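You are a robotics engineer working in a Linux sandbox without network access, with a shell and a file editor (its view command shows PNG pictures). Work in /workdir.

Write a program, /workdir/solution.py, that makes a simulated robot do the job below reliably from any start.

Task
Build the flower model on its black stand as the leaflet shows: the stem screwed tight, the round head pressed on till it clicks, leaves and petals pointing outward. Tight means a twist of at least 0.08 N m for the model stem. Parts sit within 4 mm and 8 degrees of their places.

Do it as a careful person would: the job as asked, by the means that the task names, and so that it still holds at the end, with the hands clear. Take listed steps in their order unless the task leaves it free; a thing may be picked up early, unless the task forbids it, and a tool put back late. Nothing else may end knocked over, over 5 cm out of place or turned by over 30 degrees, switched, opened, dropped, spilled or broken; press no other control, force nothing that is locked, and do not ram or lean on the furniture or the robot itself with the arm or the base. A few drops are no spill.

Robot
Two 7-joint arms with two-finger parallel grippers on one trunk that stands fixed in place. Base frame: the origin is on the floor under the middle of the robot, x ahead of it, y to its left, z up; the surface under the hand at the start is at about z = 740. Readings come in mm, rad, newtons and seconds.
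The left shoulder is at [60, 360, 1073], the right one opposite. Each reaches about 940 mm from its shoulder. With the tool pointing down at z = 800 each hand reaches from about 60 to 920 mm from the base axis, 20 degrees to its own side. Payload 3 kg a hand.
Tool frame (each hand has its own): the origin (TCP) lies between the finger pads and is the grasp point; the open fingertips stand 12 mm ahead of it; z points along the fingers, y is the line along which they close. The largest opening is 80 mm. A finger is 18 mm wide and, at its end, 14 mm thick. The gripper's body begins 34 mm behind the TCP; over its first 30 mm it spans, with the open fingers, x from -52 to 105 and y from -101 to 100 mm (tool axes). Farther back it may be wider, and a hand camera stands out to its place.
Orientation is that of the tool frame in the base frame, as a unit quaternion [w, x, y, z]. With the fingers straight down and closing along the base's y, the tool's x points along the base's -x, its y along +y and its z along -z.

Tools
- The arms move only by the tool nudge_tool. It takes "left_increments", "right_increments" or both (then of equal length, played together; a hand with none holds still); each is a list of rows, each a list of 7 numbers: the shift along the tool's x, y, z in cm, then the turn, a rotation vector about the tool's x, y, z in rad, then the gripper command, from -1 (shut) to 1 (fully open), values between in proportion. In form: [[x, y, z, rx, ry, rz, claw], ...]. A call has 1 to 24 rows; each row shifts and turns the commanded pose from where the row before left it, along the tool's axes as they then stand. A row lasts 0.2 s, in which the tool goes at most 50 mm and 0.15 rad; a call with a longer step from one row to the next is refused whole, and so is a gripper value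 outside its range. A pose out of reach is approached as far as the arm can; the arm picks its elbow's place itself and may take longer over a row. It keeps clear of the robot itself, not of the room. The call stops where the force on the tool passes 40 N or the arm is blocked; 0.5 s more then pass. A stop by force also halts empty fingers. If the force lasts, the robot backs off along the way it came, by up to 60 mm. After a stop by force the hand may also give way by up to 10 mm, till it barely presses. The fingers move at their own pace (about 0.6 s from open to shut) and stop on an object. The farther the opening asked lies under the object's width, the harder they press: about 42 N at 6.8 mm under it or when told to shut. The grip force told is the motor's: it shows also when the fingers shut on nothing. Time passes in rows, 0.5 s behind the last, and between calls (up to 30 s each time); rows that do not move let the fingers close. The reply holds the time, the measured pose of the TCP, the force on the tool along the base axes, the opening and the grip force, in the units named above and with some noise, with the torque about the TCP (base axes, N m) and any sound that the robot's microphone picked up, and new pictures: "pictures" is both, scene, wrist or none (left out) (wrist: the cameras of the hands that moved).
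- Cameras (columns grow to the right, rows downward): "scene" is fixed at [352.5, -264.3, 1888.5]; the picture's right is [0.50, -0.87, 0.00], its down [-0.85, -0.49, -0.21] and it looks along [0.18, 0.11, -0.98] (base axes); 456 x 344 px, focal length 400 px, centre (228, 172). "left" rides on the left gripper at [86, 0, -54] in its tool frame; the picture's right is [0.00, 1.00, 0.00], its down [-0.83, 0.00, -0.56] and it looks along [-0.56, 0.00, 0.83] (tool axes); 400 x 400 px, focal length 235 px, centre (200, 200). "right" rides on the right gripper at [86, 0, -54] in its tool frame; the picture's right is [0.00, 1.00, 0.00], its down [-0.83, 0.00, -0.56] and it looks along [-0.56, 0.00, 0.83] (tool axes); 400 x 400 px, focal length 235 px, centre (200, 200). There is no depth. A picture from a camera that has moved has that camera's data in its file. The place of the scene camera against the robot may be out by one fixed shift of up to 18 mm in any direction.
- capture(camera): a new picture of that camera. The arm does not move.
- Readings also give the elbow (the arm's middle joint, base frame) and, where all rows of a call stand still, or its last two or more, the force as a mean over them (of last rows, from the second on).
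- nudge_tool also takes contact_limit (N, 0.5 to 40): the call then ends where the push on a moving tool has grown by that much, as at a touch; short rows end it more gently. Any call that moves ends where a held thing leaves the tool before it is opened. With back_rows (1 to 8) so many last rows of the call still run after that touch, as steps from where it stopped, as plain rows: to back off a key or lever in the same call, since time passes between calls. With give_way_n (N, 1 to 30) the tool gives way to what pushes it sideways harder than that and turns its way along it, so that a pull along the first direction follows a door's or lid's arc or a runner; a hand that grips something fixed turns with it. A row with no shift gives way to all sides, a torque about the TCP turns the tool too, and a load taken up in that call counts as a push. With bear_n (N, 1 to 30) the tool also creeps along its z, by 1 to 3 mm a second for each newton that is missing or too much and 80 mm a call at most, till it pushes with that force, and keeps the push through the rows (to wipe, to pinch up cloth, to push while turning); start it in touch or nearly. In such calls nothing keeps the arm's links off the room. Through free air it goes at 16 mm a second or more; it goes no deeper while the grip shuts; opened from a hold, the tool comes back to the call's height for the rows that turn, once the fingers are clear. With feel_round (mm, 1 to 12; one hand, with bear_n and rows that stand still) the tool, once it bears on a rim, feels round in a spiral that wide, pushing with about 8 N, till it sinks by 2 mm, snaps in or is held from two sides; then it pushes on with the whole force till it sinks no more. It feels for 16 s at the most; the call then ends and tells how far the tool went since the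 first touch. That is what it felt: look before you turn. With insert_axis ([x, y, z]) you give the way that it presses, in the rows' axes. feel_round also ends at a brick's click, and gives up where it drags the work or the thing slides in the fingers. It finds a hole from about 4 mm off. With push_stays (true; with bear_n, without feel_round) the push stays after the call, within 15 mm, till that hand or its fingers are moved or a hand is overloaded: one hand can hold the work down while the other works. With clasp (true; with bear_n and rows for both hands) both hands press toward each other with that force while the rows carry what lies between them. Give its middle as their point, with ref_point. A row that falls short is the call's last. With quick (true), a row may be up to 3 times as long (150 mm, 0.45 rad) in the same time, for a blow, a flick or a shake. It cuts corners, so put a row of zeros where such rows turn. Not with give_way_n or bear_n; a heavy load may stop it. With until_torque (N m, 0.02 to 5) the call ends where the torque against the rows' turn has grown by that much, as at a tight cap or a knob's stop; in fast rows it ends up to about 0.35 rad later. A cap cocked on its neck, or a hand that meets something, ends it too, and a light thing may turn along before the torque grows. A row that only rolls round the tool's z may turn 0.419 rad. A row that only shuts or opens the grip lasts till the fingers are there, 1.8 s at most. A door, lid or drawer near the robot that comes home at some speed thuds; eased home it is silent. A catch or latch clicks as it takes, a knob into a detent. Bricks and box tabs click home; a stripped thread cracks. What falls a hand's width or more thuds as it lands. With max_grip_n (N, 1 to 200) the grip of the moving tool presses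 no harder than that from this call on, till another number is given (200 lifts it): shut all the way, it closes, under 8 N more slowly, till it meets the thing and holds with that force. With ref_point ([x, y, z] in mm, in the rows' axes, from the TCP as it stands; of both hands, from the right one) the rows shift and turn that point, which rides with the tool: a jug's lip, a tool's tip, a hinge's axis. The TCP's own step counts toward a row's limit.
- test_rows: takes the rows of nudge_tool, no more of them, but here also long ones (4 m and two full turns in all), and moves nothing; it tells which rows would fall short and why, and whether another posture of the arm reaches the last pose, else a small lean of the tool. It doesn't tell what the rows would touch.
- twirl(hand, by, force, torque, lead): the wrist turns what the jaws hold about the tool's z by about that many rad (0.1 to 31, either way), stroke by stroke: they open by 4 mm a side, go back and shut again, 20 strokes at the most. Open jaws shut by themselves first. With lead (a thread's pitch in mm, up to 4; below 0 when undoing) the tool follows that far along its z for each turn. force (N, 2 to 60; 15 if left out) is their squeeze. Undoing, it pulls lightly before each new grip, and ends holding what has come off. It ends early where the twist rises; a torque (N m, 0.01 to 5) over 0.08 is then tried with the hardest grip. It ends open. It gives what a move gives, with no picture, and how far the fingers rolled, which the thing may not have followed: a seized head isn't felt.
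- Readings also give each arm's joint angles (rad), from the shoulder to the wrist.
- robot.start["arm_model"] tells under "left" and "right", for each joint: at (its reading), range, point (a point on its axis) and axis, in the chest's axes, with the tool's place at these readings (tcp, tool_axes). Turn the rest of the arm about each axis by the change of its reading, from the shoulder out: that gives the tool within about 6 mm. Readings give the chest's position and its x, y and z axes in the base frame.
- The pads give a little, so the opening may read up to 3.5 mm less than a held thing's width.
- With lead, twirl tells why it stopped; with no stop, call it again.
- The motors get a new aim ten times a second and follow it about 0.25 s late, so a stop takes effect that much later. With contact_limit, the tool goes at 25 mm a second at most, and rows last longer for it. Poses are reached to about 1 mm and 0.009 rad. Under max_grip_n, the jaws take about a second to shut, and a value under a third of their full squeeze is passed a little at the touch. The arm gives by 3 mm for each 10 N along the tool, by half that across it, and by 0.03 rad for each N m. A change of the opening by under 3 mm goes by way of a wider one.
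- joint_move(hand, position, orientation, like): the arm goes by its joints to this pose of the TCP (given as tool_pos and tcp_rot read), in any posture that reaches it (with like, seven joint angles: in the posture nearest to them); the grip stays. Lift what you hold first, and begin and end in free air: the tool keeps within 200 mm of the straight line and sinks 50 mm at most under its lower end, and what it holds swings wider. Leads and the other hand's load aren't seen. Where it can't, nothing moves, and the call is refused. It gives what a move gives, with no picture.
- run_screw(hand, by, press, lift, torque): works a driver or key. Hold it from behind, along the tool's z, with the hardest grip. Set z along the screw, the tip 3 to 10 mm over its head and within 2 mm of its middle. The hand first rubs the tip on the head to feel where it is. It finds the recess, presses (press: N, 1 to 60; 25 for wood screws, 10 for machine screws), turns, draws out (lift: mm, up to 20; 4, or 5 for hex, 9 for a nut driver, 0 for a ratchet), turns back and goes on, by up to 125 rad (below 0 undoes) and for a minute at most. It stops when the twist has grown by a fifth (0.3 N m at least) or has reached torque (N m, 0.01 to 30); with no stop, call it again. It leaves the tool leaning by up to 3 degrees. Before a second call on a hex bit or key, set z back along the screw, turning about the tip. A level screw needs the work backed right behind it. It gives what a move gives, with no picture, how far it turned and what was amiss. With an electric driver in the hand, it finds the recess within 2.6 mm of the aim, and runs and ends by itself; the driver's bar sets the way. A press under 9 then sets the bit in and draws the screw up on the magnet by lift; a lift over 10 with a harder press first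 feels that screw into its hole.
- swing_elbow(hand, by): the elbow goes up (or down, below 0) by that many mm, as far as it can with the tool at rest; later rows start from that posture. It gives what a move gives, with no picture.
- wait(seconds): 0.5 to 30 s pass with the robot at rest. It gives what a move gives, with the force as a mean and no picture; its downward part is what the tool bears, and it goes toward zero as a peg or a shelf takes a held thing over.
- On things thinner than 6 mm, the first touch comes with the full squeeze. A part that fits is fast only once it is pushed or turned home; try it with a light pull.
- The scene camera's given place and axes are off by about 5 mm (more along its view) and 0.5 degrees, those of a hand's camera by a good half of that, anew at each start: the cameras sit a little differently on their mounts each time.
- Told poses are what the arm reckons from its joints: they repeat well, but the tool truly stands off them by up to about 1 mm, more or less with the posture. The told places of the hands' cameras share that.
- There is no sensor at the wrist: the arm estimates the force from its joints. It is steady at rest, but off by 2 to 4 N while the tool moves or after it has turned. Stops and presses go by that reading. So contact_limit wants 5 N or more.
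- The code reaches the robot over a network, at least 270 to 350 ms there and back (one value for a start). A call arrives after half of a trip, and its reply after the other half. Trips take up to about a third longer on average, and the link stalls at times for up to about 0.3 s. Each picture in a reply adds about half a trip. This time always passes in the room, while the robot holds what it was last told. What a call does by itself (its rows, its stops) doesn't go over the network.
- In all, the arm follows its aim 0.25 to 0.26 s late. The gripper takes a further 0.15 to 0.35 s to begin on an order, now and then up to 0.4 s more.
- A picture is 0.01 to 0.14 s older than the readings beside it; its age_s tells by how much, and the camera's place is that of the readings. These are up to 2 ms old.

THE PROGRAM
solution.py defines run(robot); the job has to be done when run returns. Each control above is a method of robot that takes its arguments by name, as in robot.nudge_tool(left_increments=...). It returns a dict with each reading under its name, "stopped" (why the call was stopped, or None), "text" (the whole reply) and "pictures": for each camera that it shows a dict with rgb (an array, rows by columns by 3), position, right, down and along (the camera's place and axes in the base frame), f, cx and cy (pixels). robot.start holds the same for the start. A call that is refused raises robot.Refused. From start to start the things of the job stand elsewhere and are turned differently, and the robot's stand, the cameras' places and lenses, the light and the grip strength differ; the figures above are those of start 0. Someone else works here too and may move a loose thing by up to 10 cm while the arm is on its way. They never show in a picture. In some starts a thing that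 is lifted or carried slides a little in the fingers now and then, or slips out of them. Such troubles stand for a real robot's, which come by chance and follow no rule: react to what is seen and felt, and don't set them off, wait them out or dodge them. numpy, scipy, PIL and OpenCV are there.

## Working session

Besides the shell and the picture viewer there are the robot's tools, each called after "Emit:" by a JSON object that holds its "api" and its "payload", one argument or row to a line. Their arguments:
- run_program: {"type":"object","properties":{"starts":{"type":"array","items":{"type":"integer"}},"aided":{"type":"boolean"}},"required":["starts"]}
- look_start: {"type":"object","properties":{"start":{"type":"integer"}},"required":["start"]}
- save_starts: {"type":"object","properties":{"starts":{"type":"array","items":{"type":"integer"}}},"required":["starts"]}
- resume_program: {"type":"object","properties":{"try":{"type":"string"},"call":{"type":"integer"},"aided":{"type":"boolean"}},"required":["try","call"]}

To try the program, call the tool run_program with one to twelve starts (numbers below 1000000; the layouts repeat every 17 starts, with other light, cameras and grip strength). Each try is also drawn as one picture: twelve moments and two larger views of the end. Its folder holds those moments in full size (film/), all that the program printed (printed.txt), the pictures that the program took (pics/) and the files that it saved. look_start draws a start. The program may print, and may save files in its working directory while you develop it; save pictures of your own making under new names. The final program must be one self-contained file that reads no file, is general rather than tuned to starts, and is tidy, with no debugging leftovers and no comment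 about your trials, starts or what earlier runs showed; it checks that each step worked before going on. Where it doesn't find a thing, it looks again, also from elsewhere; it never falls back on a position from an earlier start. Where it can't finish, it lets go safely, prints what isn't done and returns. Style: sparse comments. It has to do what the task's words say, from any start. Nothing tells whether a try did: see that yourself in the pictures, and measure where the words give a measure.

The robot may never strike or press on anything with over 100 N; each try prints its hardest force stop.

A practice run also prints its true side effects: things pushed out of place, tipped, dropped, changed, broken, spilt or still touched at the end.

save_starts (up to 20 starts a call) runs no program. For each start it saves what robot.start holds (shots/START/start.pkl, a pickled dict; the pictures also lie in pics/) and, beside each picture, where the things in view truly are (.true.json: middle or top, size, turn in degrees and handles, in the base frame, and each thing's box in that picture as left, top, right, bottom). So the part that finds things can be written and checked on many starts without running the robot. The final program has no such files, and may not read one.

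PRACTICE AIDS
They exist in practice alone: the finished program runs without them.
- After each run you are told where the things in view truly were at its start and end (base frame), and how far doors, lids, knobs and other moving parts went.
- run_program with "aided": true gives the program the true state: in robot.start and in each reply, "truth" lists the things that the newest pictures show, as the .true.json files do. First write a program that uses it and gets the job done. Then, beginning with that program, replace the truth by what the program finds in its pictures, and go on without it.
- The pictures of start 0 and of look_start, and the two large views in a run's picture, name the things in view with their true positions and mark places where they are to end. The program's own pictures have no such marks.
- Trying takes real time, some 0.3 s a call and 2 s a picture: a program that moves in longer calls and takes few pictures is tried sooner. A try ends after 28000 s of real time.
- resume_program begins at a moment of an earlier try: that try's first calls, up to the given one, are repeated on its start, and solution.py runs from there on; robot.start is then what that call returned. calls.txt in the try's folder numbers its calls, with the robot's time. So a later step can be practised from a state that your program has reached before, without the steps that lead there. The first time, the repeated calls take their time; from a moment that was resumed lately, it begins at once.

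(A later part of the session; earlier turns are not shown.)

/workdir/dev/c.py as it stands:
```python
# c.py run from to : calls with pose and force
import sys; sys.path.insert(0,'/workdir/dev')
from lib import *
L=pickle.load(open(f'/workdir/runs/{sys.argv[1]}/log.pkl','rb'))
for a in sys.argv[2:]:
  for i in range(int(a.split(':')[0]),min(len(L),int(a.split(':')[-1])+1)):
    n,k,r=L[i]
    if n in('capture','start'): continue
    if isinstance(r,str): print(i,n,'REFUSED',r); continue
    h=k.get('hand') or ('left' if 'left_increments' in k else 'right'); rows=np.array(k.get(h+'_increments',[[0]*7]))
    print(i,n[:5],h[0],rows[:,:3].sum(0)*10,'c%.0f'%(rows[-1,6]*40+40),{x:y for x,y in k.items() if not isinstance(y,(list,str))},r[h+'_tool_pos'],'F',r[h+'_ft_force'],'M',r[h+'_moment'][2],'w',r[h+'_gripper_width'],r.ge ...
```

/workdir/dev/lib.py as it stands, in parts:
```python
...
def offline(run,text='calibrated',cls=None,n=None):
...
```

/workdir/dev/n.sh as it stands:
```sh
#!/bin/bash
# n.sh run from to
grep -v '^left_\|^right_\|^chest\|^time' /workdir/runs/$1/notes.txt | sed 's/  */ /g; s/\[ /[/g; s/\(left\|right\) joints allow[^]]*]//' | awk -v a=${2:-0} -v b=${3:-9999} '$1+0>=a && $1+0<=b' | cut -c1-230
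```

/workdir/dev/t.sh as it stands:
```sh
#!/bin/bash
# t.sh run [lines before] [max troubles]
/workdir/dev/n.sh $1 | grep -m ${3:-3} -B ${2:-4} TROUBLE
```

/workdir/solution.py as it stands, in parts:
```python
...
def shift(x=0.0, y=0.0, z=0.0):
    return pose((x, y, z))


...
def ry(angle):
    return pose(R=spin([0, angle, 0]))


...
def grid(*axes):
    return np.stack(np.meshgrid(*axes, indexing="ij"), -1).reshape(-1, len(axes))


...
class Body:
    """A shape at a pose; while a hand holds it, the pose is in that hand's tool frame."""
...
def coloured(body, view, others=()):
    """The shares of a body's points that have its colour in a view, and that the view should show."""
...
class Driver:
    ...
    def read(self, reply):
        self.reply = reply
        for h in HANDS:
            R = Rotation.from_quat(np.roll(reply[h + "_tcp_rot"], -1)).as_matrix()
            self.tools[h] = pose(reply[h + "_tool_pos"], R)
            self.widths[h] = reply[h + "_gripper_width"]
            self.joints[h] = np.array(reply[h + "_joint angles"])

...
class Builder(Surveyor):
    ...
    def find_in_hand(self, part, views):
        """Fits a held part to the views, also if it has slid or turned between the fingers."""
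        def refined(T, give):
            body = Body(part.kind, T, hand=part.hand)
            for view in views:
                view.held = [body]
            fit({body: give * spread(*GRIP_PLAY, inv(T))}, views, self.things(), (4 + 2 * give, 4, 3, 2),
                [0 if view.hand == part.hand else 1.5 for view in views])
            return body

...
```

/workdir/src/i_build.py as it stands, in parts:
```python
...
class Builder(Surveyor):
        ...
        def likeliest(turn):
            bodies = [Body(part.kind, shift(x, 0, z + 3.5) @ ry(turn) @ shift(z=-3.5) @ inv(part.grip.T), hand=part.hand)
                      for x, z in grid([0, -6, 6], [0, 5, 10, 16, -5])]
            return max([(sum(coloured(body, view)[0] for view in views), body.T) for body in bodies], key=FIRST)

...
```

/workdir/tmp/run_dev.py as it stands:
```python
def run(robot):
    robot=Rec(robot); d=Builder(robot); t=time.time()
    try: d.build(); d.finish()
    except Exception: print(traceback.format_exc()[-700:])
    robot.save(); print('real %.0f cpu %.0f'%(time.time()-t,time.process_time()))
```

```bash
cd /workdir && export OMP_NUM_THREADS=1 OPENBLAS_NUM_THREADS=1; cat > dev/sub.py <<'E'
def sub(f,a,b,n=1):
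    import glob
    f=glob.glob('/workdir/src/'+f+'*')[0]
    s=open(f).read(); assert a in s,(f,a); open(f,'w').write(s.replace(a,b) if n==0 else s.replace(a,b,n))
def between(f,a,b,new):
    import glob
    f=glob.glob('/workdir/src/'+f+'*')[0]
    s=open(f).read(); i=s.index(a); j=s.index(b,i); open(f,'w').write(s[:i]+new+s[j:])
E
python3 - <<'E'
exec(open('dev/sub.py').read())
between('i','        def likeliest(turn):','            if other.match > max','''        def slid(turn, x, z):
            return Body(part.kind, shift(x, 0, z + 3.5) @ ry(turn) @ shift(z=-3.5) @ inv(part.grip.T), hand=part.hand)

        best = refined(inv(part.grip.T), 1)
        if best.match < 0.75:
            starts = [slid(*slip) for slip in grid(np.arange(-9, 10) / 5, [0, -6, 6], [0, 5, 10, 16, -5])]
            starts = sorted(starts, key=lambda body: sum(coloured(body, view)[0] for view in views))[-6:]
            starts += [slid(*slip) for slip in grid(np.arange(-6, 7) / 4, [0], [0, 7])]
            other = max([refined(body.T, 2.5) for body in starts], key=Body.merit)
            other = refined(other.T, 1.5)
''')
E
cat > tmp/q1.py <<'E'
exec(open('/workdir/dev/lib.py').read())
note=lambda d,*a: print('  ',*a)
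for run,n in (('012_start74',143),('012_start74',182),('012_start84',302)):
  for k in (2,1):
    d=offline(run,cls=Builder,n=n); p=list(d.held.values())[0]
    vs=[d.V[n-1],d.V[n]][:k]; t=time.time(); d.find_in_hand(p,vs); print(run,k,time.time()-t)
E
python3 tmp/q1.py; (cat src/*.py dev/rec.py tmp/run_dev.py) > solution.py; python3 -c "
for l in (10,13,14,16,0,1,5,7,8,6,9,15): print(85+l,end=' ')"
```

```text
   SLID [-6.21 -0.19  8.14 -0.6  40.84  0.2 ]
   in hand 0.6121495327102804 214 [-0.  0.  0.  0.  0. -0.]
012_start74 2 1.6513683795928955
   SLID [-6.15 -0.28  8.04 -0.47 38.78  0.81]
   in hand 1.0 86 [ 0.  0.  0.  0. -0.  0.]
012_start74 1 0.9483659267425537
   in hand 0.17307692307692307 260 [ 1.06  0.11 -0.04  0.01  1.46 -0.04]
012_start74 2 1.6013801097869873
   SLID [-6.6  -0.18  8.76 -0.32 40.53  0.41]
   in hand 0.9886363636363636 88 [ 0.  0.  0.  0.  0. -0.]
012_start74 1 0.8772022724151611
   SLID [-11.97  -0.3    7.64  -0.07  60.08   0.95]
   in hand 0.8157894736842105 190 [ 0. -0.  0. -0. -0. -0.]
012_start84 2 1.663445234298706
   SLID [-12.22   0.02   7.97  -0.41  60.52  -0.33]
   in hand 0.9367088607594937 79 [-0.  0.  0. -0. -0. -0.]
012_start84 1 0.8712193965911865
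95 98 99 101 85 86 90 92 93 91 94 100 
```

Emit:
{"api": "run_program", "payload": {
  "starts": [95,98,99,101,85,86,90,92,93,91]
}}

```text
start 95: the program ran to its end; ended at 1336 s after 676 calls; force stops 0; side effects: none; picture: runs/013_start95/film.png
truly, at the start (base frame, mm): model stand middle [642.0, -124.0, 757.0], turned -94.0 degrees; model leaf middle [809.0, 352.0, 743.0], turned 113.0 degrees; model leaf middle [721.0, 203.0, 771.0], turned 2.0 degrees; sepal ring middle [453.0, -165.0, 748.0], turned 170.0 degrees; seed pod middle [726.0, -419.0, 760.0], turned -95.0 degrees; model petal middle [580.0, 349.0, 753.0], turned -130.0 degrees; model petal middle [449.0, -41.0, 744.0], turned 40.0 degrees; model petal middle [596.0, 159.0, 780.0], turned 2.0 degrees; model petal middle [435.0, 126.0, 744.0], turned -55.0 degrees; model petal middle [643.0, 82.0, 753.0], turned 82.0 degrees; model stamen middle [530.0, -280.0, 787.0], turned -90.0 degrees; model stamen middle [530.0, -324.0, 787.0], turned -90.0 degrees; model stamen middle [529.0, -368.0, 787.0], turned -90.0 degrees; model stamen middle [529.0, -412.0, 787.0], turned -90.0 degrees; model stamen middle [529.0, -456.0, 787.0], turned -90.0 degrees; model stigma middle [382.0, -286.0, 748.0], turned 3.0 degrees
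truly, at the end (base frame, mm): model stand middle [642.0, -124.0, 757.0], turned -94.0 degrees; model leaf middle [637.0, -216.0, 777.0], turned -94.0 degrees; model leaf middle [648.0, -31.0, 777.0], turned 86.0 degrees; sepal ring middle [645.0, -128.0, 850.0], turned 122.0 degrees; seed pod middle [643.0, -124.0, 909.0], turned -41.0 degrees; model petal middle [638.0, -198.0, 911.0], turned -94.0 degrees; model petal middle [690.0, -66.0, 911.0], turned 50.0 degrees; model petal middle [712.0, -151.0, 911.0], turned -22.0 degrees; model petal middle [603.0, -60.0, 911.0], turned 122.0 degrees; model petal middle [570.0, -143.0, 911.0], turned -166.0 degrees; model stamen middle [655.0, -144.0, 919.0], turned -32.0 degrees; model stamen middle [620.0, -115.0, 919.0], turned -89.0 degrees; model stamen middle [628.0, -142.0, 919.0], turned -30.0 degrees; model stamen middle [644.0, -100.0, 919.0], turned -15.0 degrees; model stamen middle [665.0, -118.0, 919.0], turned -105.0 degrees; model stigma middle [643.0, -124.0, 951.0], turned -136.0 degrees
The flower model is built.
real 1870 cpu 221

start 98: the program ran to its end; ended at 1271 s after 669 calls; force stops 0; side effects: none; picture: runs/013_start98/film.png
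truly, at the start (base frame, mm): model stand middle [628.0, -57.0, 757.0], turned -180.0 degrees; model leaf middle [876.0, 361.0, 743.0], turned -114.0 degrees; model leaf middle [783.0, 21.0, 743.0], turned 78.0 degrees; sepal ring middle [825.0, -150.0, 761.0], turned -163.0 degrees; seed pod middle [702.0, -198.0, 778.0], turned 88.0 degrees; model petal middle [737.0, 380.0, 753.0], turned -146.0 degrees; model petal middle [679.0, 277.0, 780.0], turned 2.0 degrees; model petal middle [537.0, 81.0, 744.0], turned -75.0 degrees; model petal middle [685.0, 53.0, 744.0], turned 177.0 degrees; model petal middle [903.0, 212.0, 744.0], turned 11.0 degrees; model stamen middle [642.0, -162.0, 787.0], turned -94.0 degrees; model stamen middle [639.0, -206.0, 787.0], turned -94.0 degrees; model stamen middle [636.0, -250.0, 787.0], turned -94.0 degrees; model stamen middle [632.0, -294.0, 787.0], turned -94.0 degrees; model stamen middle [629.0, -338.0, 787.0], turned -94.0 degrees; model stigma middle [753.0, -611.0, 748.0], turned 44.0 degrees
truly, at the end (base frame, mm): model stand middle [628.0, -57.0, 757.0], turned -180.0 degrees; model leaf middle [536.0, -58.0, 777.0], turned -180.0 degrees; model leaf middle [721.0, -58.0, 777.0], turned 0.0 degrees; sepal ring middle [624.0, -54.0, 850.0], turned -36.0 degrees; seed pod middle [628.0, -58.0, 909.0], turned 139.0 degrees; model petal middle [689.0, -101.0, 911.0], turned -36.0 degrees; model petal middle [606.0, -129.0, 911.0], turned -108.0 degrees; model petal middle [689.0, -13.0, 911.0], turned 36.0 degrees; model petal middle [554.0, -57.0, 911.0], turned -180.0 degrees; model petal middle [605.0, 14.0, 911.0], turned 108.0 degrees; model stamen middle [652.0, -57.0, 919.0], turned -116.0 degrees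; model stamen middle [636.0, -35.0, 919.0], turned -100.0 degrees; model stamen middle [609.0, -43.0, 919.0], turned -118.0 degrees; model stamen middle [610.0, -71.0, 919.0], turned 4.0 degrees; model stamen middle [635.0, -80.0, 919.0], turned -49.0 degrees; model stigma middle [628.0, -58.0, 951.0], turned 170.0 degrees
The flower model is built.
real 1717 cpu 186

start 99: the program ran to its end; ended at 1292 s after 681 calls; force stops 0; side effects: none; picture: runs/013_start99/film.png
truly, at the start (base frame, mm): model stand middle [519.0, -47.0, 757.0], turned 30.0 degrees; model leaf middle [709.0, 358.0, 743.0], turned -92.0 degrees; model leaf middle [329.0, 23.0, 743.0], turned 121.0 degrees; sepal ring middle [761.0, -339.0, 752.0], turned 107.0 degrees; seed pod middle [477.0, -274.0, 760.0], turned -55.0 degrees; model petal middle [521.0, 334.0, 744.0], turned -132.0 degrees; model petal middle [734.0, 154.0, 744.0], turned -107.0 degrees; model petal middle [573.0, 175.0, 780.0], turned 0.0 degrees; model petal middle [573.0, 105.0, 780.0], turned 0.0 degrees; model petal middle [771.0, -50.0, 744.0], turned -53.0 degrees; model stamen middle [553.0, -296.0, 787.0], turned -92.0 degrees; model stamen middle [551.0, -340.0, 787.0], turned -92.0 degrees; model stamen middle [549.0, -384.0, 787.0], turned -92.0 degrees; model stamen middle [547.0, -428.0, 787.0], turned -92.0 degrees; model stamen middle [545.0, -472.0, 787.0], turned -92.0 degrees; model stigma middle [687.0, -208.0, 748.0], turned 131.0 degrees
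truly, at the end (base frame, mm): model stand middle [519.0, -47.0, 757.0], turned 30.0 degrees; model leaf middle [439.0, -94.0, 777.0], turned -150.0 degrees; model leaf middle [599.0, -1.0, 777.0], turned 30.0 degrees; sepal ring middle [524.0, -48.0, 850.0], turned 174.0 degrees; seed pod middle [519.0, -48.0, 909.0], turned -115.0 degrees; model petal middle [584.0, -10.0, 911.0], turned 30.0 degrees; model petal middle [574.0, -98.0, 911.0], turned -42.0 degrees; model petal middle [504.0, 26.0, 911.0], turned 102.0 degrees; model petal middle [445.0, -39.0, 911.0], turned 174.0 degrees; model petal middle [489.0, -116.0, 911.0], turned -114.0 degrees; model stamen middle [543.0, -50.0, 919.0], turned 2.0 degrees; model stamen middle [529.0, -26.0, 919.0], turned -60.0 degrees; model stamen middle [524.0, -70.0, 919.0], turned -30.0 degrees; model stamen middle [502.0, -32.0, 919.0], turned -93.0 degrees; model stamen middle [499.0, -59.0, 919.0], turned 22.0 degrees; model stigma middle [519.0, -48.0, 951.0], turned 131.0 degrees
Trouble: the stamen does not sit right
The flower model is built.
real 1774 cpu 197

start 101: the program ran to its end; ended at 1196 s after 607 calls; force stops 0; side effects: none; picture: runs/013_start101/film.png
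truly, at the start (base frame, mm): model stand middle [521.0, -20.0, 757.0], turned 6.0 degrees; model leaf middle [839.0, 249.0, 743.0], turned 18.0 degrees; model leaf middle [692.0, 133.0, 745.0], turned -102.0 degrees; sepal ring middle [734.0, -386.0, 752.0], turned 66.0 degrees; seed pod middle [720.0, -233.0, 760.0], turned 2.0 degrees; model petal middle [522.0, 422.0, 744.0], turned 5.0 degrees; model petal middle [349.0, 6.0, 744.0], turned -30.0 degrees; model petal middle [573.0, 175.0, 780.0], turned 0.0 degrees; model petal middle [716.0, -14.0, 744.0], turned -41.0 degrees; model petal middle [579.0, -175.0, 744.0], turned 124.0 degrees; model stamen middle [530.0, -280.0, 787.0], turned -90.0 degrees; model stamen middle [530.0, -324.0, 787.0], turned -90.0 degrees; model stamen middle [530.0, -368.0, 787.0], turned -90.0 degrees; model stamen middle [530.0, -412.0, 787.0], turned -90.0 degrees; model stamen middle [530.0, -456.0, 787.0], turned -90.0 degrees; model stigma middle [792.0, -553.0, 748.0], turned -90.0 degrees
truly, at the end (base frame, mm): model stand middle [520.0, -20.0, 757.0], turned 6.0 degrees; model leaf middle [612.0, -11.0, 777.0], turned 6.0 degrees; model leaf middle [428.0, -29.0, 777.0], turned -174.0 degrees; sepal ring middle [519.0, -25.0, 850.0], turned 78.0 degrees; seed pod middle [520.0, -20.0, 909.0], turned 31.0 degrees; model petal middle [465.0, -70.0, 911.0], turned -138.0 degrees; model petal middle [551.0, -89.0, 911.0], turned -66.0 degrees; model petal middle [537.0, 53.0, 911.0], turned 78.0 degrees; model petal middle [456.0, 18.0, 911.0], turned 150.0 degrees; model petal middle [595.0, -13.0, 911.0], turned 6.0 degrees; model stamen middle [540.0, -32.0, 919.0], turned -25.0 degrees; model stamen middle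 [538.0, -5.0, 919.0], turned -112.0 degrees; model stamen middle [511.0, 1.0, 919.0], turned 22.0 degrees; model stamen middle [497.0, -22.0, 919.0], turned -12.0 degrees; model stamen middle [515.0, -43.0, 919.0], turned -92.0 degrees; model stigma middle [520.0, -20.0, 951.0], turned -108.0 degrees
The flower model is built.
real 1659 cpu 177

start 85: the program ran to its end; ended at 1251 s after 632 calls; force stops 0; side effects: none; picture: runs/013_start85/film.png
truly, at the start (base frame, mm): model stand middle [609.0, -90.0, 757.0], turned -90.0 degrees; model leaf middle [736.0, 378.0, 743.0], turned -97.0 degrees; model leaf middle [566.0, 341.0, 751.0], turned -77.0 degrees; sepal ring middle [717.0, -401.0, 766.0], turned 0.0 degrees; seed pod middle [612.0, -492.0, 778.0], turned -27.0 degrees; model petal middle [387.0, 90.0, 744.0], turned 80.0 degrees; model petal middle [774.0, -15.0, 744.0], turned -91.0 degrees; model petal middle [452.0, -41.0, 744.0], turned -129.0 degrees; model petal middle [515.0, 95.0, 753.0], turned 53.0 degrees; model petal middle [771.0, 66.0, 744.0], turned 177.0 degrees; model stamen middle [591.0, -245.0, 787.0], turned -100.0 degrees; model stamen middle [583.0, -288.0, 787.0], turned -100.0 degrees; model stamen middle [575.0, -332.0, 787.0], turned -101.0 degrees; model stamen middle [567.0, -375.0, 787.0], turned -101.0 degrees; model stamen middle [559.0, -418.0, 787.0], turned -101.0 degrees; model stigma middle [685.0, -567.0, 748.0], turned -61.0 degrees
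truly, at the end (base frame, mm): model stand middle [610.0, -90.0, 757.0], turned -90.0 degrees; model leaf middle [610.0, -182.0, 777.0], turned -90.0 degrees; model leaf middle [610.0, 3.0, 777.0], turned 90.0 degrees; sepal ring middle [605.0, -88.0, 850.0], turned -19.0 degrees; seed pod middle [610.0, -90.0, 909.0], turned 62.0 degrees; model petal middle [608.0, -165.0, 911.0], turned -91.0 degrees; model petal middle [655.0, -30.0, 911.0], turned 53.0 degrees; model petal middle [680.0, -114.0, 911.0], turned -19.0 degrees; model petal middle [567.0, -29.0, 911.0], turned 125.0 degrees; model petal middle [538.0, -112.0, 911.0], turned -163.0 degrees; model stamen middle [632.0, -83.0, 919.0], turned -96.0 degrees; model stamen middle [610.0, -67.0, 919.0], turned -31.0 degrees; model stamen middle [587.0, -82.0, 919.0], turned -89.0 degrees; model stamen middle [595.0, -109.0, 919.0], turned 10.0 degrees; model stamen middle [623.0, -109.0, 919.0], turned -73.0 degrees; model stigma middle [609.0, -90.0, 951.0], turned -6.0 degrees
The flower model is built.
real 1751 cpu 209

start 86: the program ran to its end; ended at 1290 s after 682 calls; force stops 0; side effects: none; picture: runs/013_start86/film.png
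truly, at the start (base frame, mm): model stand middle [577.0, -83.0, 757.0], turned -68.0 degrees; model leaf middle [803.0, 341.0, 743.0], turned -110.0 degrees; model leaf middle [750.0, 215.0, 771.0], turned 0.0 degrees; sepal ring middle [764.0, -289.0, 765.0], turned 28.0 degrees; seed pod middle [708.0, -180.0, 760.0], turned 118.0 degrees; model petal middle [476.0, 395.0, 744.0], turned 19.0 degrees; model petal middle [623.0, 245.0, 780.0], turned 0.0 degrees; model petal middle [733.0, 27.0, 744.0], turned -103.0 degrees; model petal middle [477.0, 130.0, 744.0], turned 26.0 degrees; model petal middle [825.0, -13.0, 744.0], turned 101.0 degrees; model stamen middle [587.0, -277.0, 787.0], turned -83.0 degrees; model stamen middle [592.0, -320.0, 787.0], turned -83.0 degrees; model stamen middle [598.0, -364.0, 787.0], turned -83.0 degrees; model stamen middle [604.0, -408.0, 787.0], turned -83.0 degrees; model stamen middle [609.0, -451.0, 787.0], turned -83.0 degrees; model stigma middle [486.0, -327.0, 748.0], turned 38.0 degrees
truly, at the end (base frame, mm): model stand middle [577.0, -83.0, 757.0], turned -68.0 degrees; model leaf middle [611.0, -169.0, 777.0], turned -68.0 degrees; model leaf middle [544.0, 3.0, 777.0], turned 112.0 degrees; sepal ring middle [576.0, -88.0, 850.0], turned 75.0 degrees; seed pod middle [578.0, -83.0, 909.0], turned -160.0 degrees; model petal middle [520.0, -131.0, 911.0], turned -140.0 degrees; model petal middle [514.0, -43.0, 911.0], turned 148.0 degrees; model petal middle [652.0, -78.0, 911.0], turned 4.0 degrees; model petal middle [605.0, -152.0, 911.0], turned -68.0 degrees; model petal middle [596.0, -11.0, 911.0], turned 76.0 degrees; model stamen middle [597.0, -96.0, 919.0], turned -66.0 degrees; model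 stamen middle [596.0, -68.0, 919.0], turned -80.0 degrees; model stamen middle [554.0, -84.0, 919.0], turned -24.0 degrees; model stamen middle [572.0, -106.0, 919.0], turned -90.0 degrees; model stamen middle [569.0, -61.0, 919.0], turned -108.0 degrees; model stigma middle [578.0, -83.0, 951.0], turned -116.0 degrees
The flower model is built.
real 1786 cpu 212

start 90: the program ran to its end; ended at 1568 s after 821 calls; force stops 0; side effects: none; picture: runs/013_start90/film.png
truly, at the start (base frame, mm): model stand middle [638.0, -133.0, 757.0], turned 94.0 degrees; model leaf middle [780.0, 329.0, 743.0], turned -31.0 degrees; model leaf middle [772.0, -64.0, 743.0], turned -99.0 degrees; sepal ring middle [700.0, -408.0, 766.0], turned 87.0 degrees; seed pod middle [640.0, -534.0, 760.0], turned -109.0 degrees; model petal middle [592.0, 433.0, 744.0], turned -102.0 degrees; model petal middle [687.0, 84.0, 744.0], turned -151.0 degrees; model petal middle [382.0, 149.0, 744.0], turned -74.0 degrees; model petal middle [789.0, 197.0, 744.0], turned 89.0 degrees; model petal middle [440.0, -98.0, 744.0], turned 106.0 degrees; model stamen middle [607.0, -268.0, 787.0], turned -95.0 degrees; model stamen middle [603.0, -312.0, 787.0], turned -95.0 degrees; model stamen middle [600.0, -356.0, 787.0], turned -95.0 degrees; model stamen middle [596.0, -400.0, 787.0], turned -95.0 degrees; model stamen middle [593.0, -443.0, 787.0], turned -95.0 degrees; model stigma middle [387.0, -479.0, 748.0], turned 96.0 degrees
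truly, at the end (base frame, mm): model stand middle [638.0, -133.0, 757.0], turned 94.0 degrees; model leaf middle [646.0, -225.0, 777.0], turned -86.0 degrees; model leaf middle [631.0, -41.0, 777.0], turned 94.0 degrees; sepal ring middle [643.0, -134.0, 850.0], turned 167.0 degrees; seed pod middle [638.0, -133.0, 909.0], turned -129.0 degrees; model petal middle [599.0, -197.0, 911.0], turned -122.0 degrees; model petal middle [707.0, -105.0, 911.0], turned 22.0 degrees; model petal middle [632.0, -59.0, 911.0], turned 94.0 degrees; model petal middle [565.0, -116.0, 911.0], turned 166.0 degrees; model petal middle [687.0, -190.0, 911.0], turned -50.0 degrees; model stamen middle [661.0, -139.0, 919.0], turned -145.0 degrees; model stamen middle [617.0, -142.0, 919.0], turned 117.0 degrees; model stamen middle [623.0, -115.0, 919.0], turned -144.0 degrees; model stamen middle [640.0, -156.0, 919.0], turned -66.0 degrees; model stamen middle [650.0, -113.0, 919.0], turned 0.0 degrees; model stigma middle [639.0, -133.0, 951.0], turned -7.0 degrees
Trouble: the stamen has shifted in the fingers
Trouble: the hands find no way to fit the stamen
Trouble: the right hand does not hold the part as it should
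The flower model is built.
real 2197 cpu 228

start 92: the program ran to its end; ended at 1505 s after 788 calls; force stops 0; side effects: none; picture: runs/013_start92/film.png
truly, at the start (base frame, mm): model stand middle [583.0, -72.0, 757.0], turned -101.0 degrees; model leaf middle [738.0, 378.0, 743.0], turned -70.0 degrees; model leaf middle [842.0, 222.0, 743.0], turned 34.0 degrees; sepal ring middle [684.0, -274.0, 762.0], turned 65.0 degrees; seed pod middle [541.0, -237.0, 760.0], turned 178.0 degrees; model petal middle [556.0, 405.0, 753.0], turned -118.0 degrees; model petal middle [578.0, 286.0, 780.0], turned 2.0 degrees; model petal middle [396.0, 47.0, 744.0], turned 154.0 degrees; model petal middle [548.0, 209.0, 753.0], turned -6.0 degrees; model petal middle [734.0, -28.0, 744.0], turned 119.0 degrees; model stamen middle [504.0, -279.0, 787.0], turned -89.0 degrees; model stamen middle [505.0, -323.0, 787.0], turned -89.0 degrees; model stamen middle [506.0, -367.0, 787.0], turned -89.0 degrees; model stamen middle [506.0, -411.0, 787.0], turned -89.0 degrees; model stamen middle [507.0, -455.0, 787.0], turned -89.0 degrees; model stigma middle [634.0, -575.0, 748.0], turned 62.0 degrees
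truly, at the end (base frame, mm): model stand middle [583.0, -72.0, 757.0], turned -101.0 degrees; model leaf middle [601.0, 19.0, 777.0], turned 79.0 degrees; model leaf middle [565.0, -162.0, 777.0], turned -101.0 degrees; sepal ring middle [580.0, -75.0, 850.0], turned 43.0 degrees; seed pod middle [583.0, -71.0, 909.0], turned 128.0 degrees; model petal middle [569.0, -145.0, 911.0], turned -101.0 degrees; model petal middle [551.0, -4.0, 911.0], turned 115.0 degrees; model petal middle [637.0, -20.0, 911.0], turned 43.0 degrees; model petal middle [649.0, -107.0, 911.0], turned -29.0 degrees; model petal middle [509.0, -81.0, 911.0], turned -173.0 degrees; model stamen middle [563.0, -60.0, 919.0], turned -51.0 degrees; model stamen middle [593.0, -93.0, 919.0], turned -58.0 degrees; model stamen middle [606.0, -68.0, 919.0], turned -115.0 degrees; model stamen middle [588.0, -48.0, 919.0], turned -4.0 degrees; model stamen middle [566.0, -88.0, 919.0], turned 26.0 degrees; model stigma middle [583.0, -71.0, 951.0], turned -3.0 degrees
Trouble: the head is not where it was
Trouble: the left arm was stopped: stopped (left hand): the held thing left the tool; the commanded pose is now the measured one
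Trouble: the left arm was stopped: stopped (left hand): the held thing left the tool; the commanded pose is now the measured one
The flower model is built.
real 2104 cpu 288

start 93: the program ran to its end; ended at 1540 s after 811 calls; force stops 0; side effects: none; picture: runs/013_start93/film.png
truly, at the start (base frame, mm): model stand middle [593.0, -31.0, 757.0], turned 96.0 degrees; model leaf middle [606.0, 384.0, 751.0], turned -83.0 degrees; model leaf middle [652.0, -172.0, 743.0], turned 3.0 degrees; sepal ring middle [701.0, -460.0, 766.0], turned 175.0 degrees; seed pod middle [730.0, -316.0, 760.0], turned 93.0 degrees; model petal middle [379.0, 168.0, 744.0], turned -159.0 degrees; model petal middle [514.0, 284.0, 753.0], turned 68.0 degrees; model petal middle [427.0, 40.0, 744.0], turned 45.0 degrees; model petal middle [882.0, 258.0, 744.0], turned 132.0 degrees; model petal middle [729.0, 85.0, 744.0], turned -57.0 degrees; model stamen middle [529.0, -280.0, 787.0], turned -90.0 degrees; model stamen middle [529.0, -324.0, 787.0], turned -90.0 degrees; model stamen middle [529.0, -368.0, 787.0], turned -90.0 degrees; model stamen middle [529.0, -412.0, 787.0], turned -90.0 degrees; model stamen middle [529.0, -456.0, 787.0], turned -90.0 degrees; model stigma middle [445.0, -299.0, 748.0], turned 52.0 degrees
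truly, at the end (base frame, mm): model stand middle [593.0, -31.0, 757.0], turned 96.0 degrees; model leaf middle [603.0, -123.0, 777.0], turned -84.0 degrees; model leaf middle [584.0, 61.0, 777.0], turned 96.0 degrees; sepal ring middle [596.0, -27.0, 850.0], turned -120.0 degrees; seed pod middle [593.0, -31.0, 909.0], turned 171.0 degrees; model petal middle [556.0, -96.0, 911.0], turned -120.0 degrees; model petal middle [643.0, -87.0, 911.0], turned -48.0 degrees; model petal middle [662.0, -1.0, 911.0], turned 24.0 degrees; model petal middle [520.0, -15.0, 911.0], turned 168.0 degrees; model petal middle [586.0, 43.0, 911.0], turned 96.0 degrees; model stamen middle [572.0, -41.0, 919.0], turned -50.0 degrees; model stamen middle [605.0, -11.0, 919.0], turned -67.0 degrees; model stamen middle [578.0, -14.0, 919.0], turned -116.0 degrees; model stamen middle [596.0, -55.0, 919.0], turned -26.0 degrees; model stamen middle [616.0, -36.0, 919.0], turned -35.0 degrees; model stigma middle [594.0, -32.0, 951.0], turned 30.0 degrees
Trouble: the left arm was stopped: stopped (left hand): the held thing left the tool; the commanded pose is now the measured one
The flower model is built.
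real 2123 cpu 275

start 91: the program ran to its end; ended at 1625 s after 836 calls; force stops 0; side effects: none; picture: runs/013_start91/film.png
truly, at the start (base frame, mm): model stand middle [783.0, -168.0, 757.0], turned 2.0 degrees; model leaf middle [465.0, 137.0, 743.0], turned -93.0 degrees; model leaf middle [859.0, 163.0, 743.0], turned 89.0 degrees; sepal ring middle [829.0, -322.0, 756.0], turned 170.0 degrees; seed pod middle [723.0, -548.0, 778.0], turned 171.0 degrees; model petal middle [790.0, 1.0, 744.0], turned -85.0 degrees; model petal middle [606.0, -121.0, 744.0], turned -75.0 degrees; model petal middle [539.0, 325.0, 744.0], turned -117.0 degrees; model petal middle [485.0, -24.0, 744.0], turned -133.0 degrees; model stamen middle [632.0, -324.0, 787.0], turned -77.0 degrees; model stamen middle [641.0, -367.0, 787.0], turned -77.0 degrees; model stamen middle [651.0, -410.0, 787.0], turned -77.0 degrees; model stamen middle [660.0, -453.0, 787.0], turned -77.0 degrees; model stamen middle [670.0, -496.0, 787.0], turned -77.0 degrees; model stigma middle [563.0, -208.0, 748.0], turned -92.0 degrees; model stem middle [592.0, -578.0, 750.0], turned 105.0 degrees
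truly, at the end (base frame, mm): model stand middle [783.0, -168.0, 757.0], turned 2.0 degrees; model leaf middle [691.0, -170.0, 777.0], turned -178.0 degrees; model leaf middle [876.0, -165.0, 777.0], turned 2.0 degrees; sepal ring middle [787.0, -165.0, 850.0], turned -142.0 degrees; seed pod middle [783.0, -168.0, 909.0], turned -150.0 degrees; model petal middle [724.0, -214.0, 911.0], turned -142.0 degrees; model petal middle [805.0, -96.0, 911.0], turned 74.0 degrees; model petal middle [858.0, -166.0, 911.0], turned 2.0 degrees; model petal middle [808.0, -238.0, 911.0], turned -70.0 degrees; model petal middle [722.0, -125.0, 911.0], turned 146.0 degrees; model stamen middle [777.0, -190.0, 919.0], turned -37.0 degrees; model stamen middle [775.0, -146.0, 919.0], turned -126.0 degrees; model stamen middle [760.0, -168.0, 919.0], turned -1.0 degrees; model stamen middle [802.0, -153.0, 919.0], turned -61.0 degrees; model stamen middle [803.0, -181.0, 919.0], turned -3.0 degrees; model stigma middle [783.0, -168.0, 951.0], turned 45.0 degrees
Trouble: the right arm was stopped: stopped (right hand): the held thing left the tool; the commanded pose is now the measured one
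Trouble: the right hand did not arrive: stopped in row 3 (right hand): the held thing left the tool; the commanded pose is now the measured one
Trouble: the left arm was stopped: stopped (left hand): the held thing left the tool; the commanded pose is now the measured one
The flower model is built.
real 2196 cpu 219
```

View /workdir/runs/013_start95/film.png

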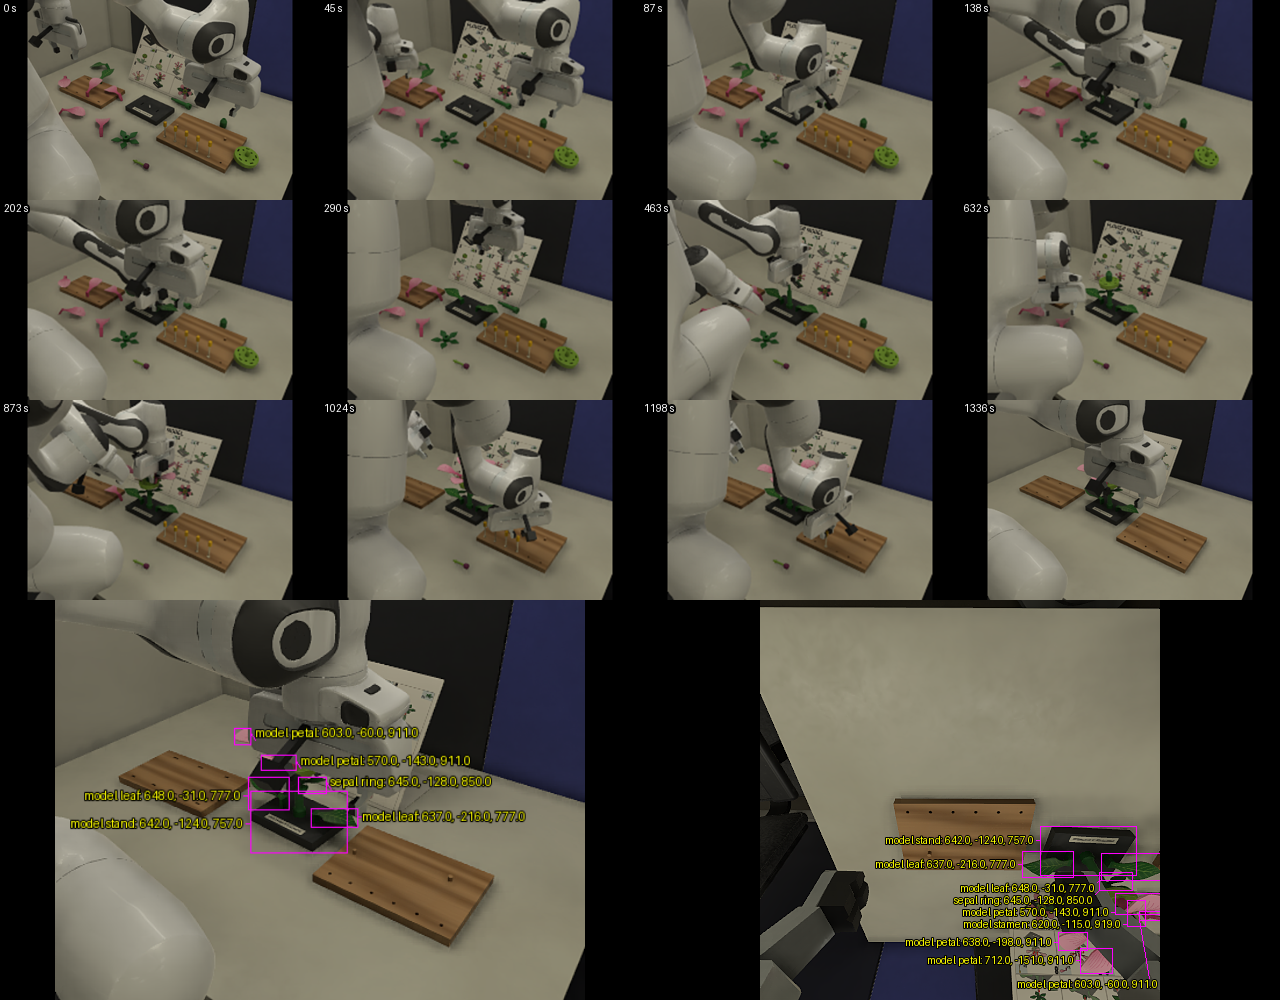

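```bash
cd /workdir && cp -r src old/src4; export OMP_NUM_THREADS=1 OPENBLAS_NUM_THREADS=1; dev/t.sh 013_start99 5 1 | cut -c1-170; dev/n.sh 013_start90 | grep -B3 -A1 TROUBLE | cut -c1-170;  dev/n.sh 013_start90 | grep "PLAN stamen"; python3 dev/slips.py 013; dev/n.sh 013_start95 | grep -A3 "PLAN stem" | cut -c1-150; python3 - <<'E'
import pickle,glob
for f in sorted(glob.glob('runs/013*/log.pkl')):
    for i,(n,k,r) in enumerate(pickle.load(open(f,'rb'))):
        if isinstance(r,str): continue
        for l in r['text'].split('\n'):
            if 'leant' in l or 'thud' in l or 'touch' in l: print(f[5:16],i,n,l[:120])
E
```

```text
444 895s down [0.85 -0.06 0.87 0.28 -0.19 -0.04]
445 898s pressed 0.57
447 898s in hand 0.87 95 [-0.42 -0.1 0.6 -0.22 1.44 -0.02]
447 898s measure [[64, 66, 10, 17], [165, 165, 139, 152], [23, 29], [188, 192, 32, 44]] grip [-1.35 -0.08 1.04 -0.24 -1.72 -0.03]
453 905s seated stamen 1.53 2.00 0.76 6.72 5.88
453 905s TROUBLE the stamen does not sit right
481 953s in hand 0.71 242 [0. 0. 0. 0. 0. 0.]
481 953s measure [[158, 203, 20, 42], [93, 94, 152, 171], [38, 39], [133, 139, 42, 53]] grip [0.25 -0.01 -0.29 0. 0.94 -0.02]
481 953s off [-60.29 0.24 72.56 0.06 92.6 0.01] gap -30.00
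481 953s TROUBLE the stamen has shifted in the fingers
485 962s in hand 0.65 201 [0.08 -0.12 0.29 0.02 -1.11 -0.05]
--
502 993s seated petal 7.01 7.08 0.92 0.59 4.61
502 993s seated stamen 5.79 6.00 0.93 0.68 0.55
522 1022s resurvey [('stamen', 596.0, -401.0, 786.0, 1, 0.84), ('stamen', 600.0, -357.0, 786.0, 1, 0.85), ('stigma', 385.0, -480.0, 747.0, 86, 0.96)]
522 1022s TROUBLE the hands find no way to fit the stamen
524 1027s SLID [-1.14 -0.7 8.98 0.08 43.84 1.37]
--
671 1286s PLAN stamen [('right', 2.1, 58), ('right', 0.8, 50), ('left', 0.4, 50), ('left', 0.5, 20)] 
675 1309s look 0.94 1.00 48 94 [-1.03 0.94 -1.38 1.52 -2.68 3.16]
677 1312s look 0.95 1.00 47 97 [1.21 0.28 -0.75 0.4 -1.41 0.91]
681 1318s TROUBLE the right hand does not hold the part as it should
703 1360s seated leaf 3.46 3.82 0.92 0.78 4.05
418 832s PLAN stamen [('right', 5.3, 20), ('right', 0.2, 20)] 
450 890s PLAN stamen [('right', 7.0, 0), ('right', 0.0, 0)] 
558 1081s PLAN stamen [('right', 0.0, 18), ('right', 4.7, 44)] LAY
569 1104s PLAN stamen [('right', 7.0, 1), ('right', 0.0, 0)] 
603 1167s PLAN stamen [('right', 7.0, 1), ('right', 0.0, 0)] 
637 1227s PLAN stamen [('right', 7.0, 0), ('right', 0.0, 0)] 
671 1286s PLAN stamen [('right', 2.1, 58), ('right', 0.8, 50), ('left', 0.4, 50), ('left', 0.5, 20)] 
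723 1392s PLAN stamen [('left', 2.1, 14), ('left', 0.2, 38), ('right', 0.3, 37), ('right', 0.1, 0)] 
013_start91 51 joint leaf from [466. 179. 770.] at [466. 153. 906.] dt 7.9 ['leaf(447,208,743 y-35 t50 m0.00/0)'] stand [ 784. -168.]
013_start91 461 nudge petal from [505.  -2. 772.] at [506.  -2. 821.] dt 6.4 ['petal(487,-23,742 y-133 t37 m0.00/0)'] stand [ 783. -168.]
013_start91 507 joint petal from [853. 348. 766.] at [832. 348. 966.] dt 8.7 ['petal(828,350,743 y-80 t37 m0.00/0)'] stand [ 784. -168.]
013_start92 441 joint petal from [ 413. -185.  770.] at [ 519.   87. 1108.] dt 13.8 ['petal(400,291,763 y114 t149 m0.00/0)'] stand [583. -71.]
013_start92 491 joint petal from [423. 241. 772.] at [ 422.  240. 1092.] dt 8.4 ['petal(339,197,763 y81 t149 m0.00/0)'] stand [583. -71.]
013_start93 407 joint petal from [409. 179. 768.] at [572. -48. 984.] dt 11.4 ['petal(489,2,762 y-89 t149 m0.00/0)'] stand [593. -32.]
10
105 210s PLAN stem [('right', 0.0, 0)] 
109 230s look 0.97 1.00 140 196 [0.74 -0.6 -1.23 -0.63 0.18 0.13]
111 STOP stopped in row 8 (right hand): the force on the tool changed by as much as was asked; the commanded pose now lies on the row's line, as far a
130 272s seated leaf 6.54 6.65 0.90 1.13 4.65
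--
150 299s PLAN stem [('right', 1.8, 31), ('right', 0.5, 62), ('left', 0.8, 63), ('left', 0.0, 0)] 
152 311s look 0.99 1.00 208 209 [0.49 0.23 -0.18 0.03 0.27 -0.01]
154 315s look 0.96 1.00 254 274 [0.36 -0.28 -0.89 0.16 -0.41 0.2 ]
165 333s in hand 0.95 410 [-0.15 -0.15 0.95 0.06 0.57 0.07]
013_start85 374 nudge_tool the right tool went since the first touch: [-1.2, -1.7, -11.3]
013_start85 409 nudge_tool the left tool went since the first touch: [-2.7, 0.4, -11.2]
013_start91 51 joint_move heard: thud
013_start91 506 joint_move heard: thud
013_start92 441 joint_move heard: thud
013_start92 491 joint_move heard: thud, thud
013_start93 407 joint_move heard: thud
013_start99 381 nudge_tool the right tool went since the first touch: [-1.9, 0.5, -11.2]
```

```bash
cd /workdir && export OMP_NUM_THREADS=1 OPENBLAS_NUM_THREADS=1; dev/n.sh 013_start90 450 481 | cut -c1-170; python3 dev/c.py 013_start90 462:484 | cut -c1-140; python3 dev/c.py 013_start95 673:676 | cut -c1-100; cat dev/h.py; python3 dev/h.py 013_start90:{466,470,476,481}
```

```text
450 890s seated stamen 1.85 2.00 0.91 0.76 0.53
450 890s PLAN stamen [('right', 7.0, 0), ('right', 0.0, 0)] 
453 906s look 1.00 1.00 80 80 [-0.53 0.35 -0.09 0. -0.73 -0.02]
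455 909s look 1.00 1.00 114 114 [0.4 0.03 -0.4 -0.01 -0.13 -0.1 ]
464 926s watch 0.55 0.52
468 933s in hand 0.90 161 [1.34 -0.09 3.87 -0.02 0.15 -0.01]
468 933s measure [[104, 109, 47, 53], [79, 79, 154, 171], [37, 38], [125, 134, 45, 52]] grip [0.28 -0.1 4.9 -0.05 0.05 -0.01]
468 933s off [0.46 0.08 50.88 -0.22 -0.18 0.39] gap 11.69
472 938s in hand 0.58 125 [-0.96 0.02 -0.41 -0.05 -0.04 -0. ]
472 938s measure [[43, 91, 26, 35], [88, 89, 152, 171], [38, 39], [140, 150, 46, 52]] grip [-0.71 0.02 -0.78 -0.08 0.41 0. ]
472 938s off [0.39 -0.1 21.92 -0.18 0.06 -0.09] gap 8.66
474 944s lined [0.12 0.15 12.82 -0.11 -0.02 -0.09]
475 STOP stopped in row 5 (right hand): the force on the tool changed by as much as was asked; the commanded pose now lies on the row's line, as far along as the tool got
475 946s down [0.41 -0.39 6.72 -0.18 0.06 -0.09]
476 948s pressed 6.62
477 950s pressed hard 6.52
481 953s SLID [-1.58 0.41 5.45 -0. 91.73 -0.05]
481 953s in hand 0.71 242 [0. 0. 0. 0. 0. 0.]
481 953s measure [[158, 203, 20, 42], [93, 94, 152, 171], [38, 39], [133, 139, 42, 53]] grip [0.25 -0.01 -0.29 0. 0.94 -0.02]
481 953s off [-60.29 0.24 72.56 0.06 92.6 0.01] gap -30.00
481 953s TROUBLE the stamen has shifted in the fingers
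462 joint r [0 0 0] c40 {} [339.5, -400.5, 1069.9] F [-0.9, -2.4, 2.1] M 0.52 w 11.2  
463 joint r [0 0 0] c40 {} [650.6, -113.0, 1075.8] F [0.1, -0.2, -1.7] M -0.05 w 11.2  
464 joint r [0 0 0] c40 {} [650.8, -112.9, 1005.8] F [1.4, 1.3, 0.7] M 0.1 w 11.2  
465 joint l [0 0 0] c40 {} [339.4, 320.2, 1070.4] F [-3.5, -1.7, -4.2] M -0.17 w 80.0  
466 joint l [0 0 0] c40 {} [413.5, -113.3, 1021.2] F [-3.3, 0.9, -4.6] M -0.19 w 80.0  
469 nudge r [ 0.3  -0.36  0.14] c0 {} [650.7, -113.2, 1005.7] F [0.9, 0.1, -0.6] M 0.02 w 11.2  
470 nudge r [ 0.03  0.03 34.88] c0 {'contact_limit': 12} [651.0, -113.5, 971.2] F [-0.1, 1.1, 1.4] M 0.23 w 11.2  
473 nudge r [ 0.54 -0.25 -0.28] c0 {} [650.9, -113.5, 971.1] F [-0.8, 0.8, 1.0] M 0.19 w 11.2  
474 nudge r [0.06 0.01 8.92] c0 {'contact_limit': 12} [650.8, -113.9, 962.1] F [-0.2, 0.5, -0.5] M -0.12 w 11.2  
475 nudge r [ 0.09  0.02 13.  ] c0 {'contact_limit': 7} [651.2, -113.5, 956.0] F [-0.1, 0.7, 0.5] M -0.1 w 11.2  stopped in row 5 (right han
476 nudge r [0. 0. 0.] c0 {'bear_n': 7} [651.5, -113.3, 955.9] F [-1.3, -0.5, 7.0] M -0.04 w 11.2  
477 nudge r [0. 0. 0.] c0 {'bear_n': 14} [651.7, -113.2, 955.8] F [-2.2, -0.8, 13.8] M 0.03 w 11.2  
478 nudge r [-0.03 -0.02 -5.6 ] c0 {} [651.8, -113.6, 956.1] F [-1.0, 1.3, 4.3] M 0.04 w 11.2  
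479 nudge r [ 0.35 -0.08 -9.48] c0 {'contact_limit': 14} [651.3, -114.4, 963.4] F [0.2, -0.9, -1.5] M -0.22 w 11.2  
482 wait r [0 0 0] c40 {'seconds': 1} [651.2, -114.3, 963.4] F [0.1, -0.8, -2.0] M -0.16 w 11.2  
483 nudge r [-0.11  0.09  0.  ] c0 {} [651.2, -114.4, 963.4] F [0.2, -0.6, -2.0] M -0.15 w 11.2  
484 nudge r [ -0.12   0.35 -50.  ] c0 {'contact_limit': 14} [650.8, -115.1, 1012.7] F [-0.7, 0.2, 0.8] M -0.04 w 11.2  
673 joint r [0 0 0] c40 {} [692.2, -229.8, 1053.0] F [1.0, 0.1, -1.2] M -0.03 w 80.0  
675 joint r [0 0 0] c40 {} [339.9, -399.8, 1070.2] F [4.0, 0.5, -2.0] M 0.03 w 80.0  
676 wait r [0 0 0] c40 {'seconds': 1} [340.1, -399.7, 1070.2] F [4.0, 0.6, -2.0] M 0.09 w 80.0  
# h.py run:call ... : the held part in the two views ending at call, as noted and as by the grip
exec(open('/workdir/dev/lib.py').read())
ims=[];lab=[]
for a in sys.argv[1:]:
    run,n=a.split(':'); n=int(n); d=offline(run,cls=Builder,n=n); p=list(d.held.values())[0]
    for T in (p.T,inv(p.grip.T)):
        p.T=T
        for i in (n-1,n):
            v=d.V[i]; v.held=[p]; c=carry(p.at(v.tools),[0,0,5 if p.kind in BLADED else 25])
            ims.append(overlay(v,[p],d.things(),size=330,centre=c,rad=45)); lab.append(f'{run[-2:]}:{i}')
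mont(ims,4,'tmp/a.png',lab)Traceback (most recent call last):
  File "/workdir/dev/h.py", line 9, in <module>
    v=d.V[i]; v.held=[p]; c=carry(p.at(v.tools),[0,0,5 if p.kind in BLADED else 25])
      ~~~^^^
KeyError: 465
```

```bash
cd /workdir && export OMP_NUM_THREADS=1 OPENBLAS_NUM_THREADS=1; python3 dev/h.py 013_start90:{468,472,481}
```

```text
(no output)
```

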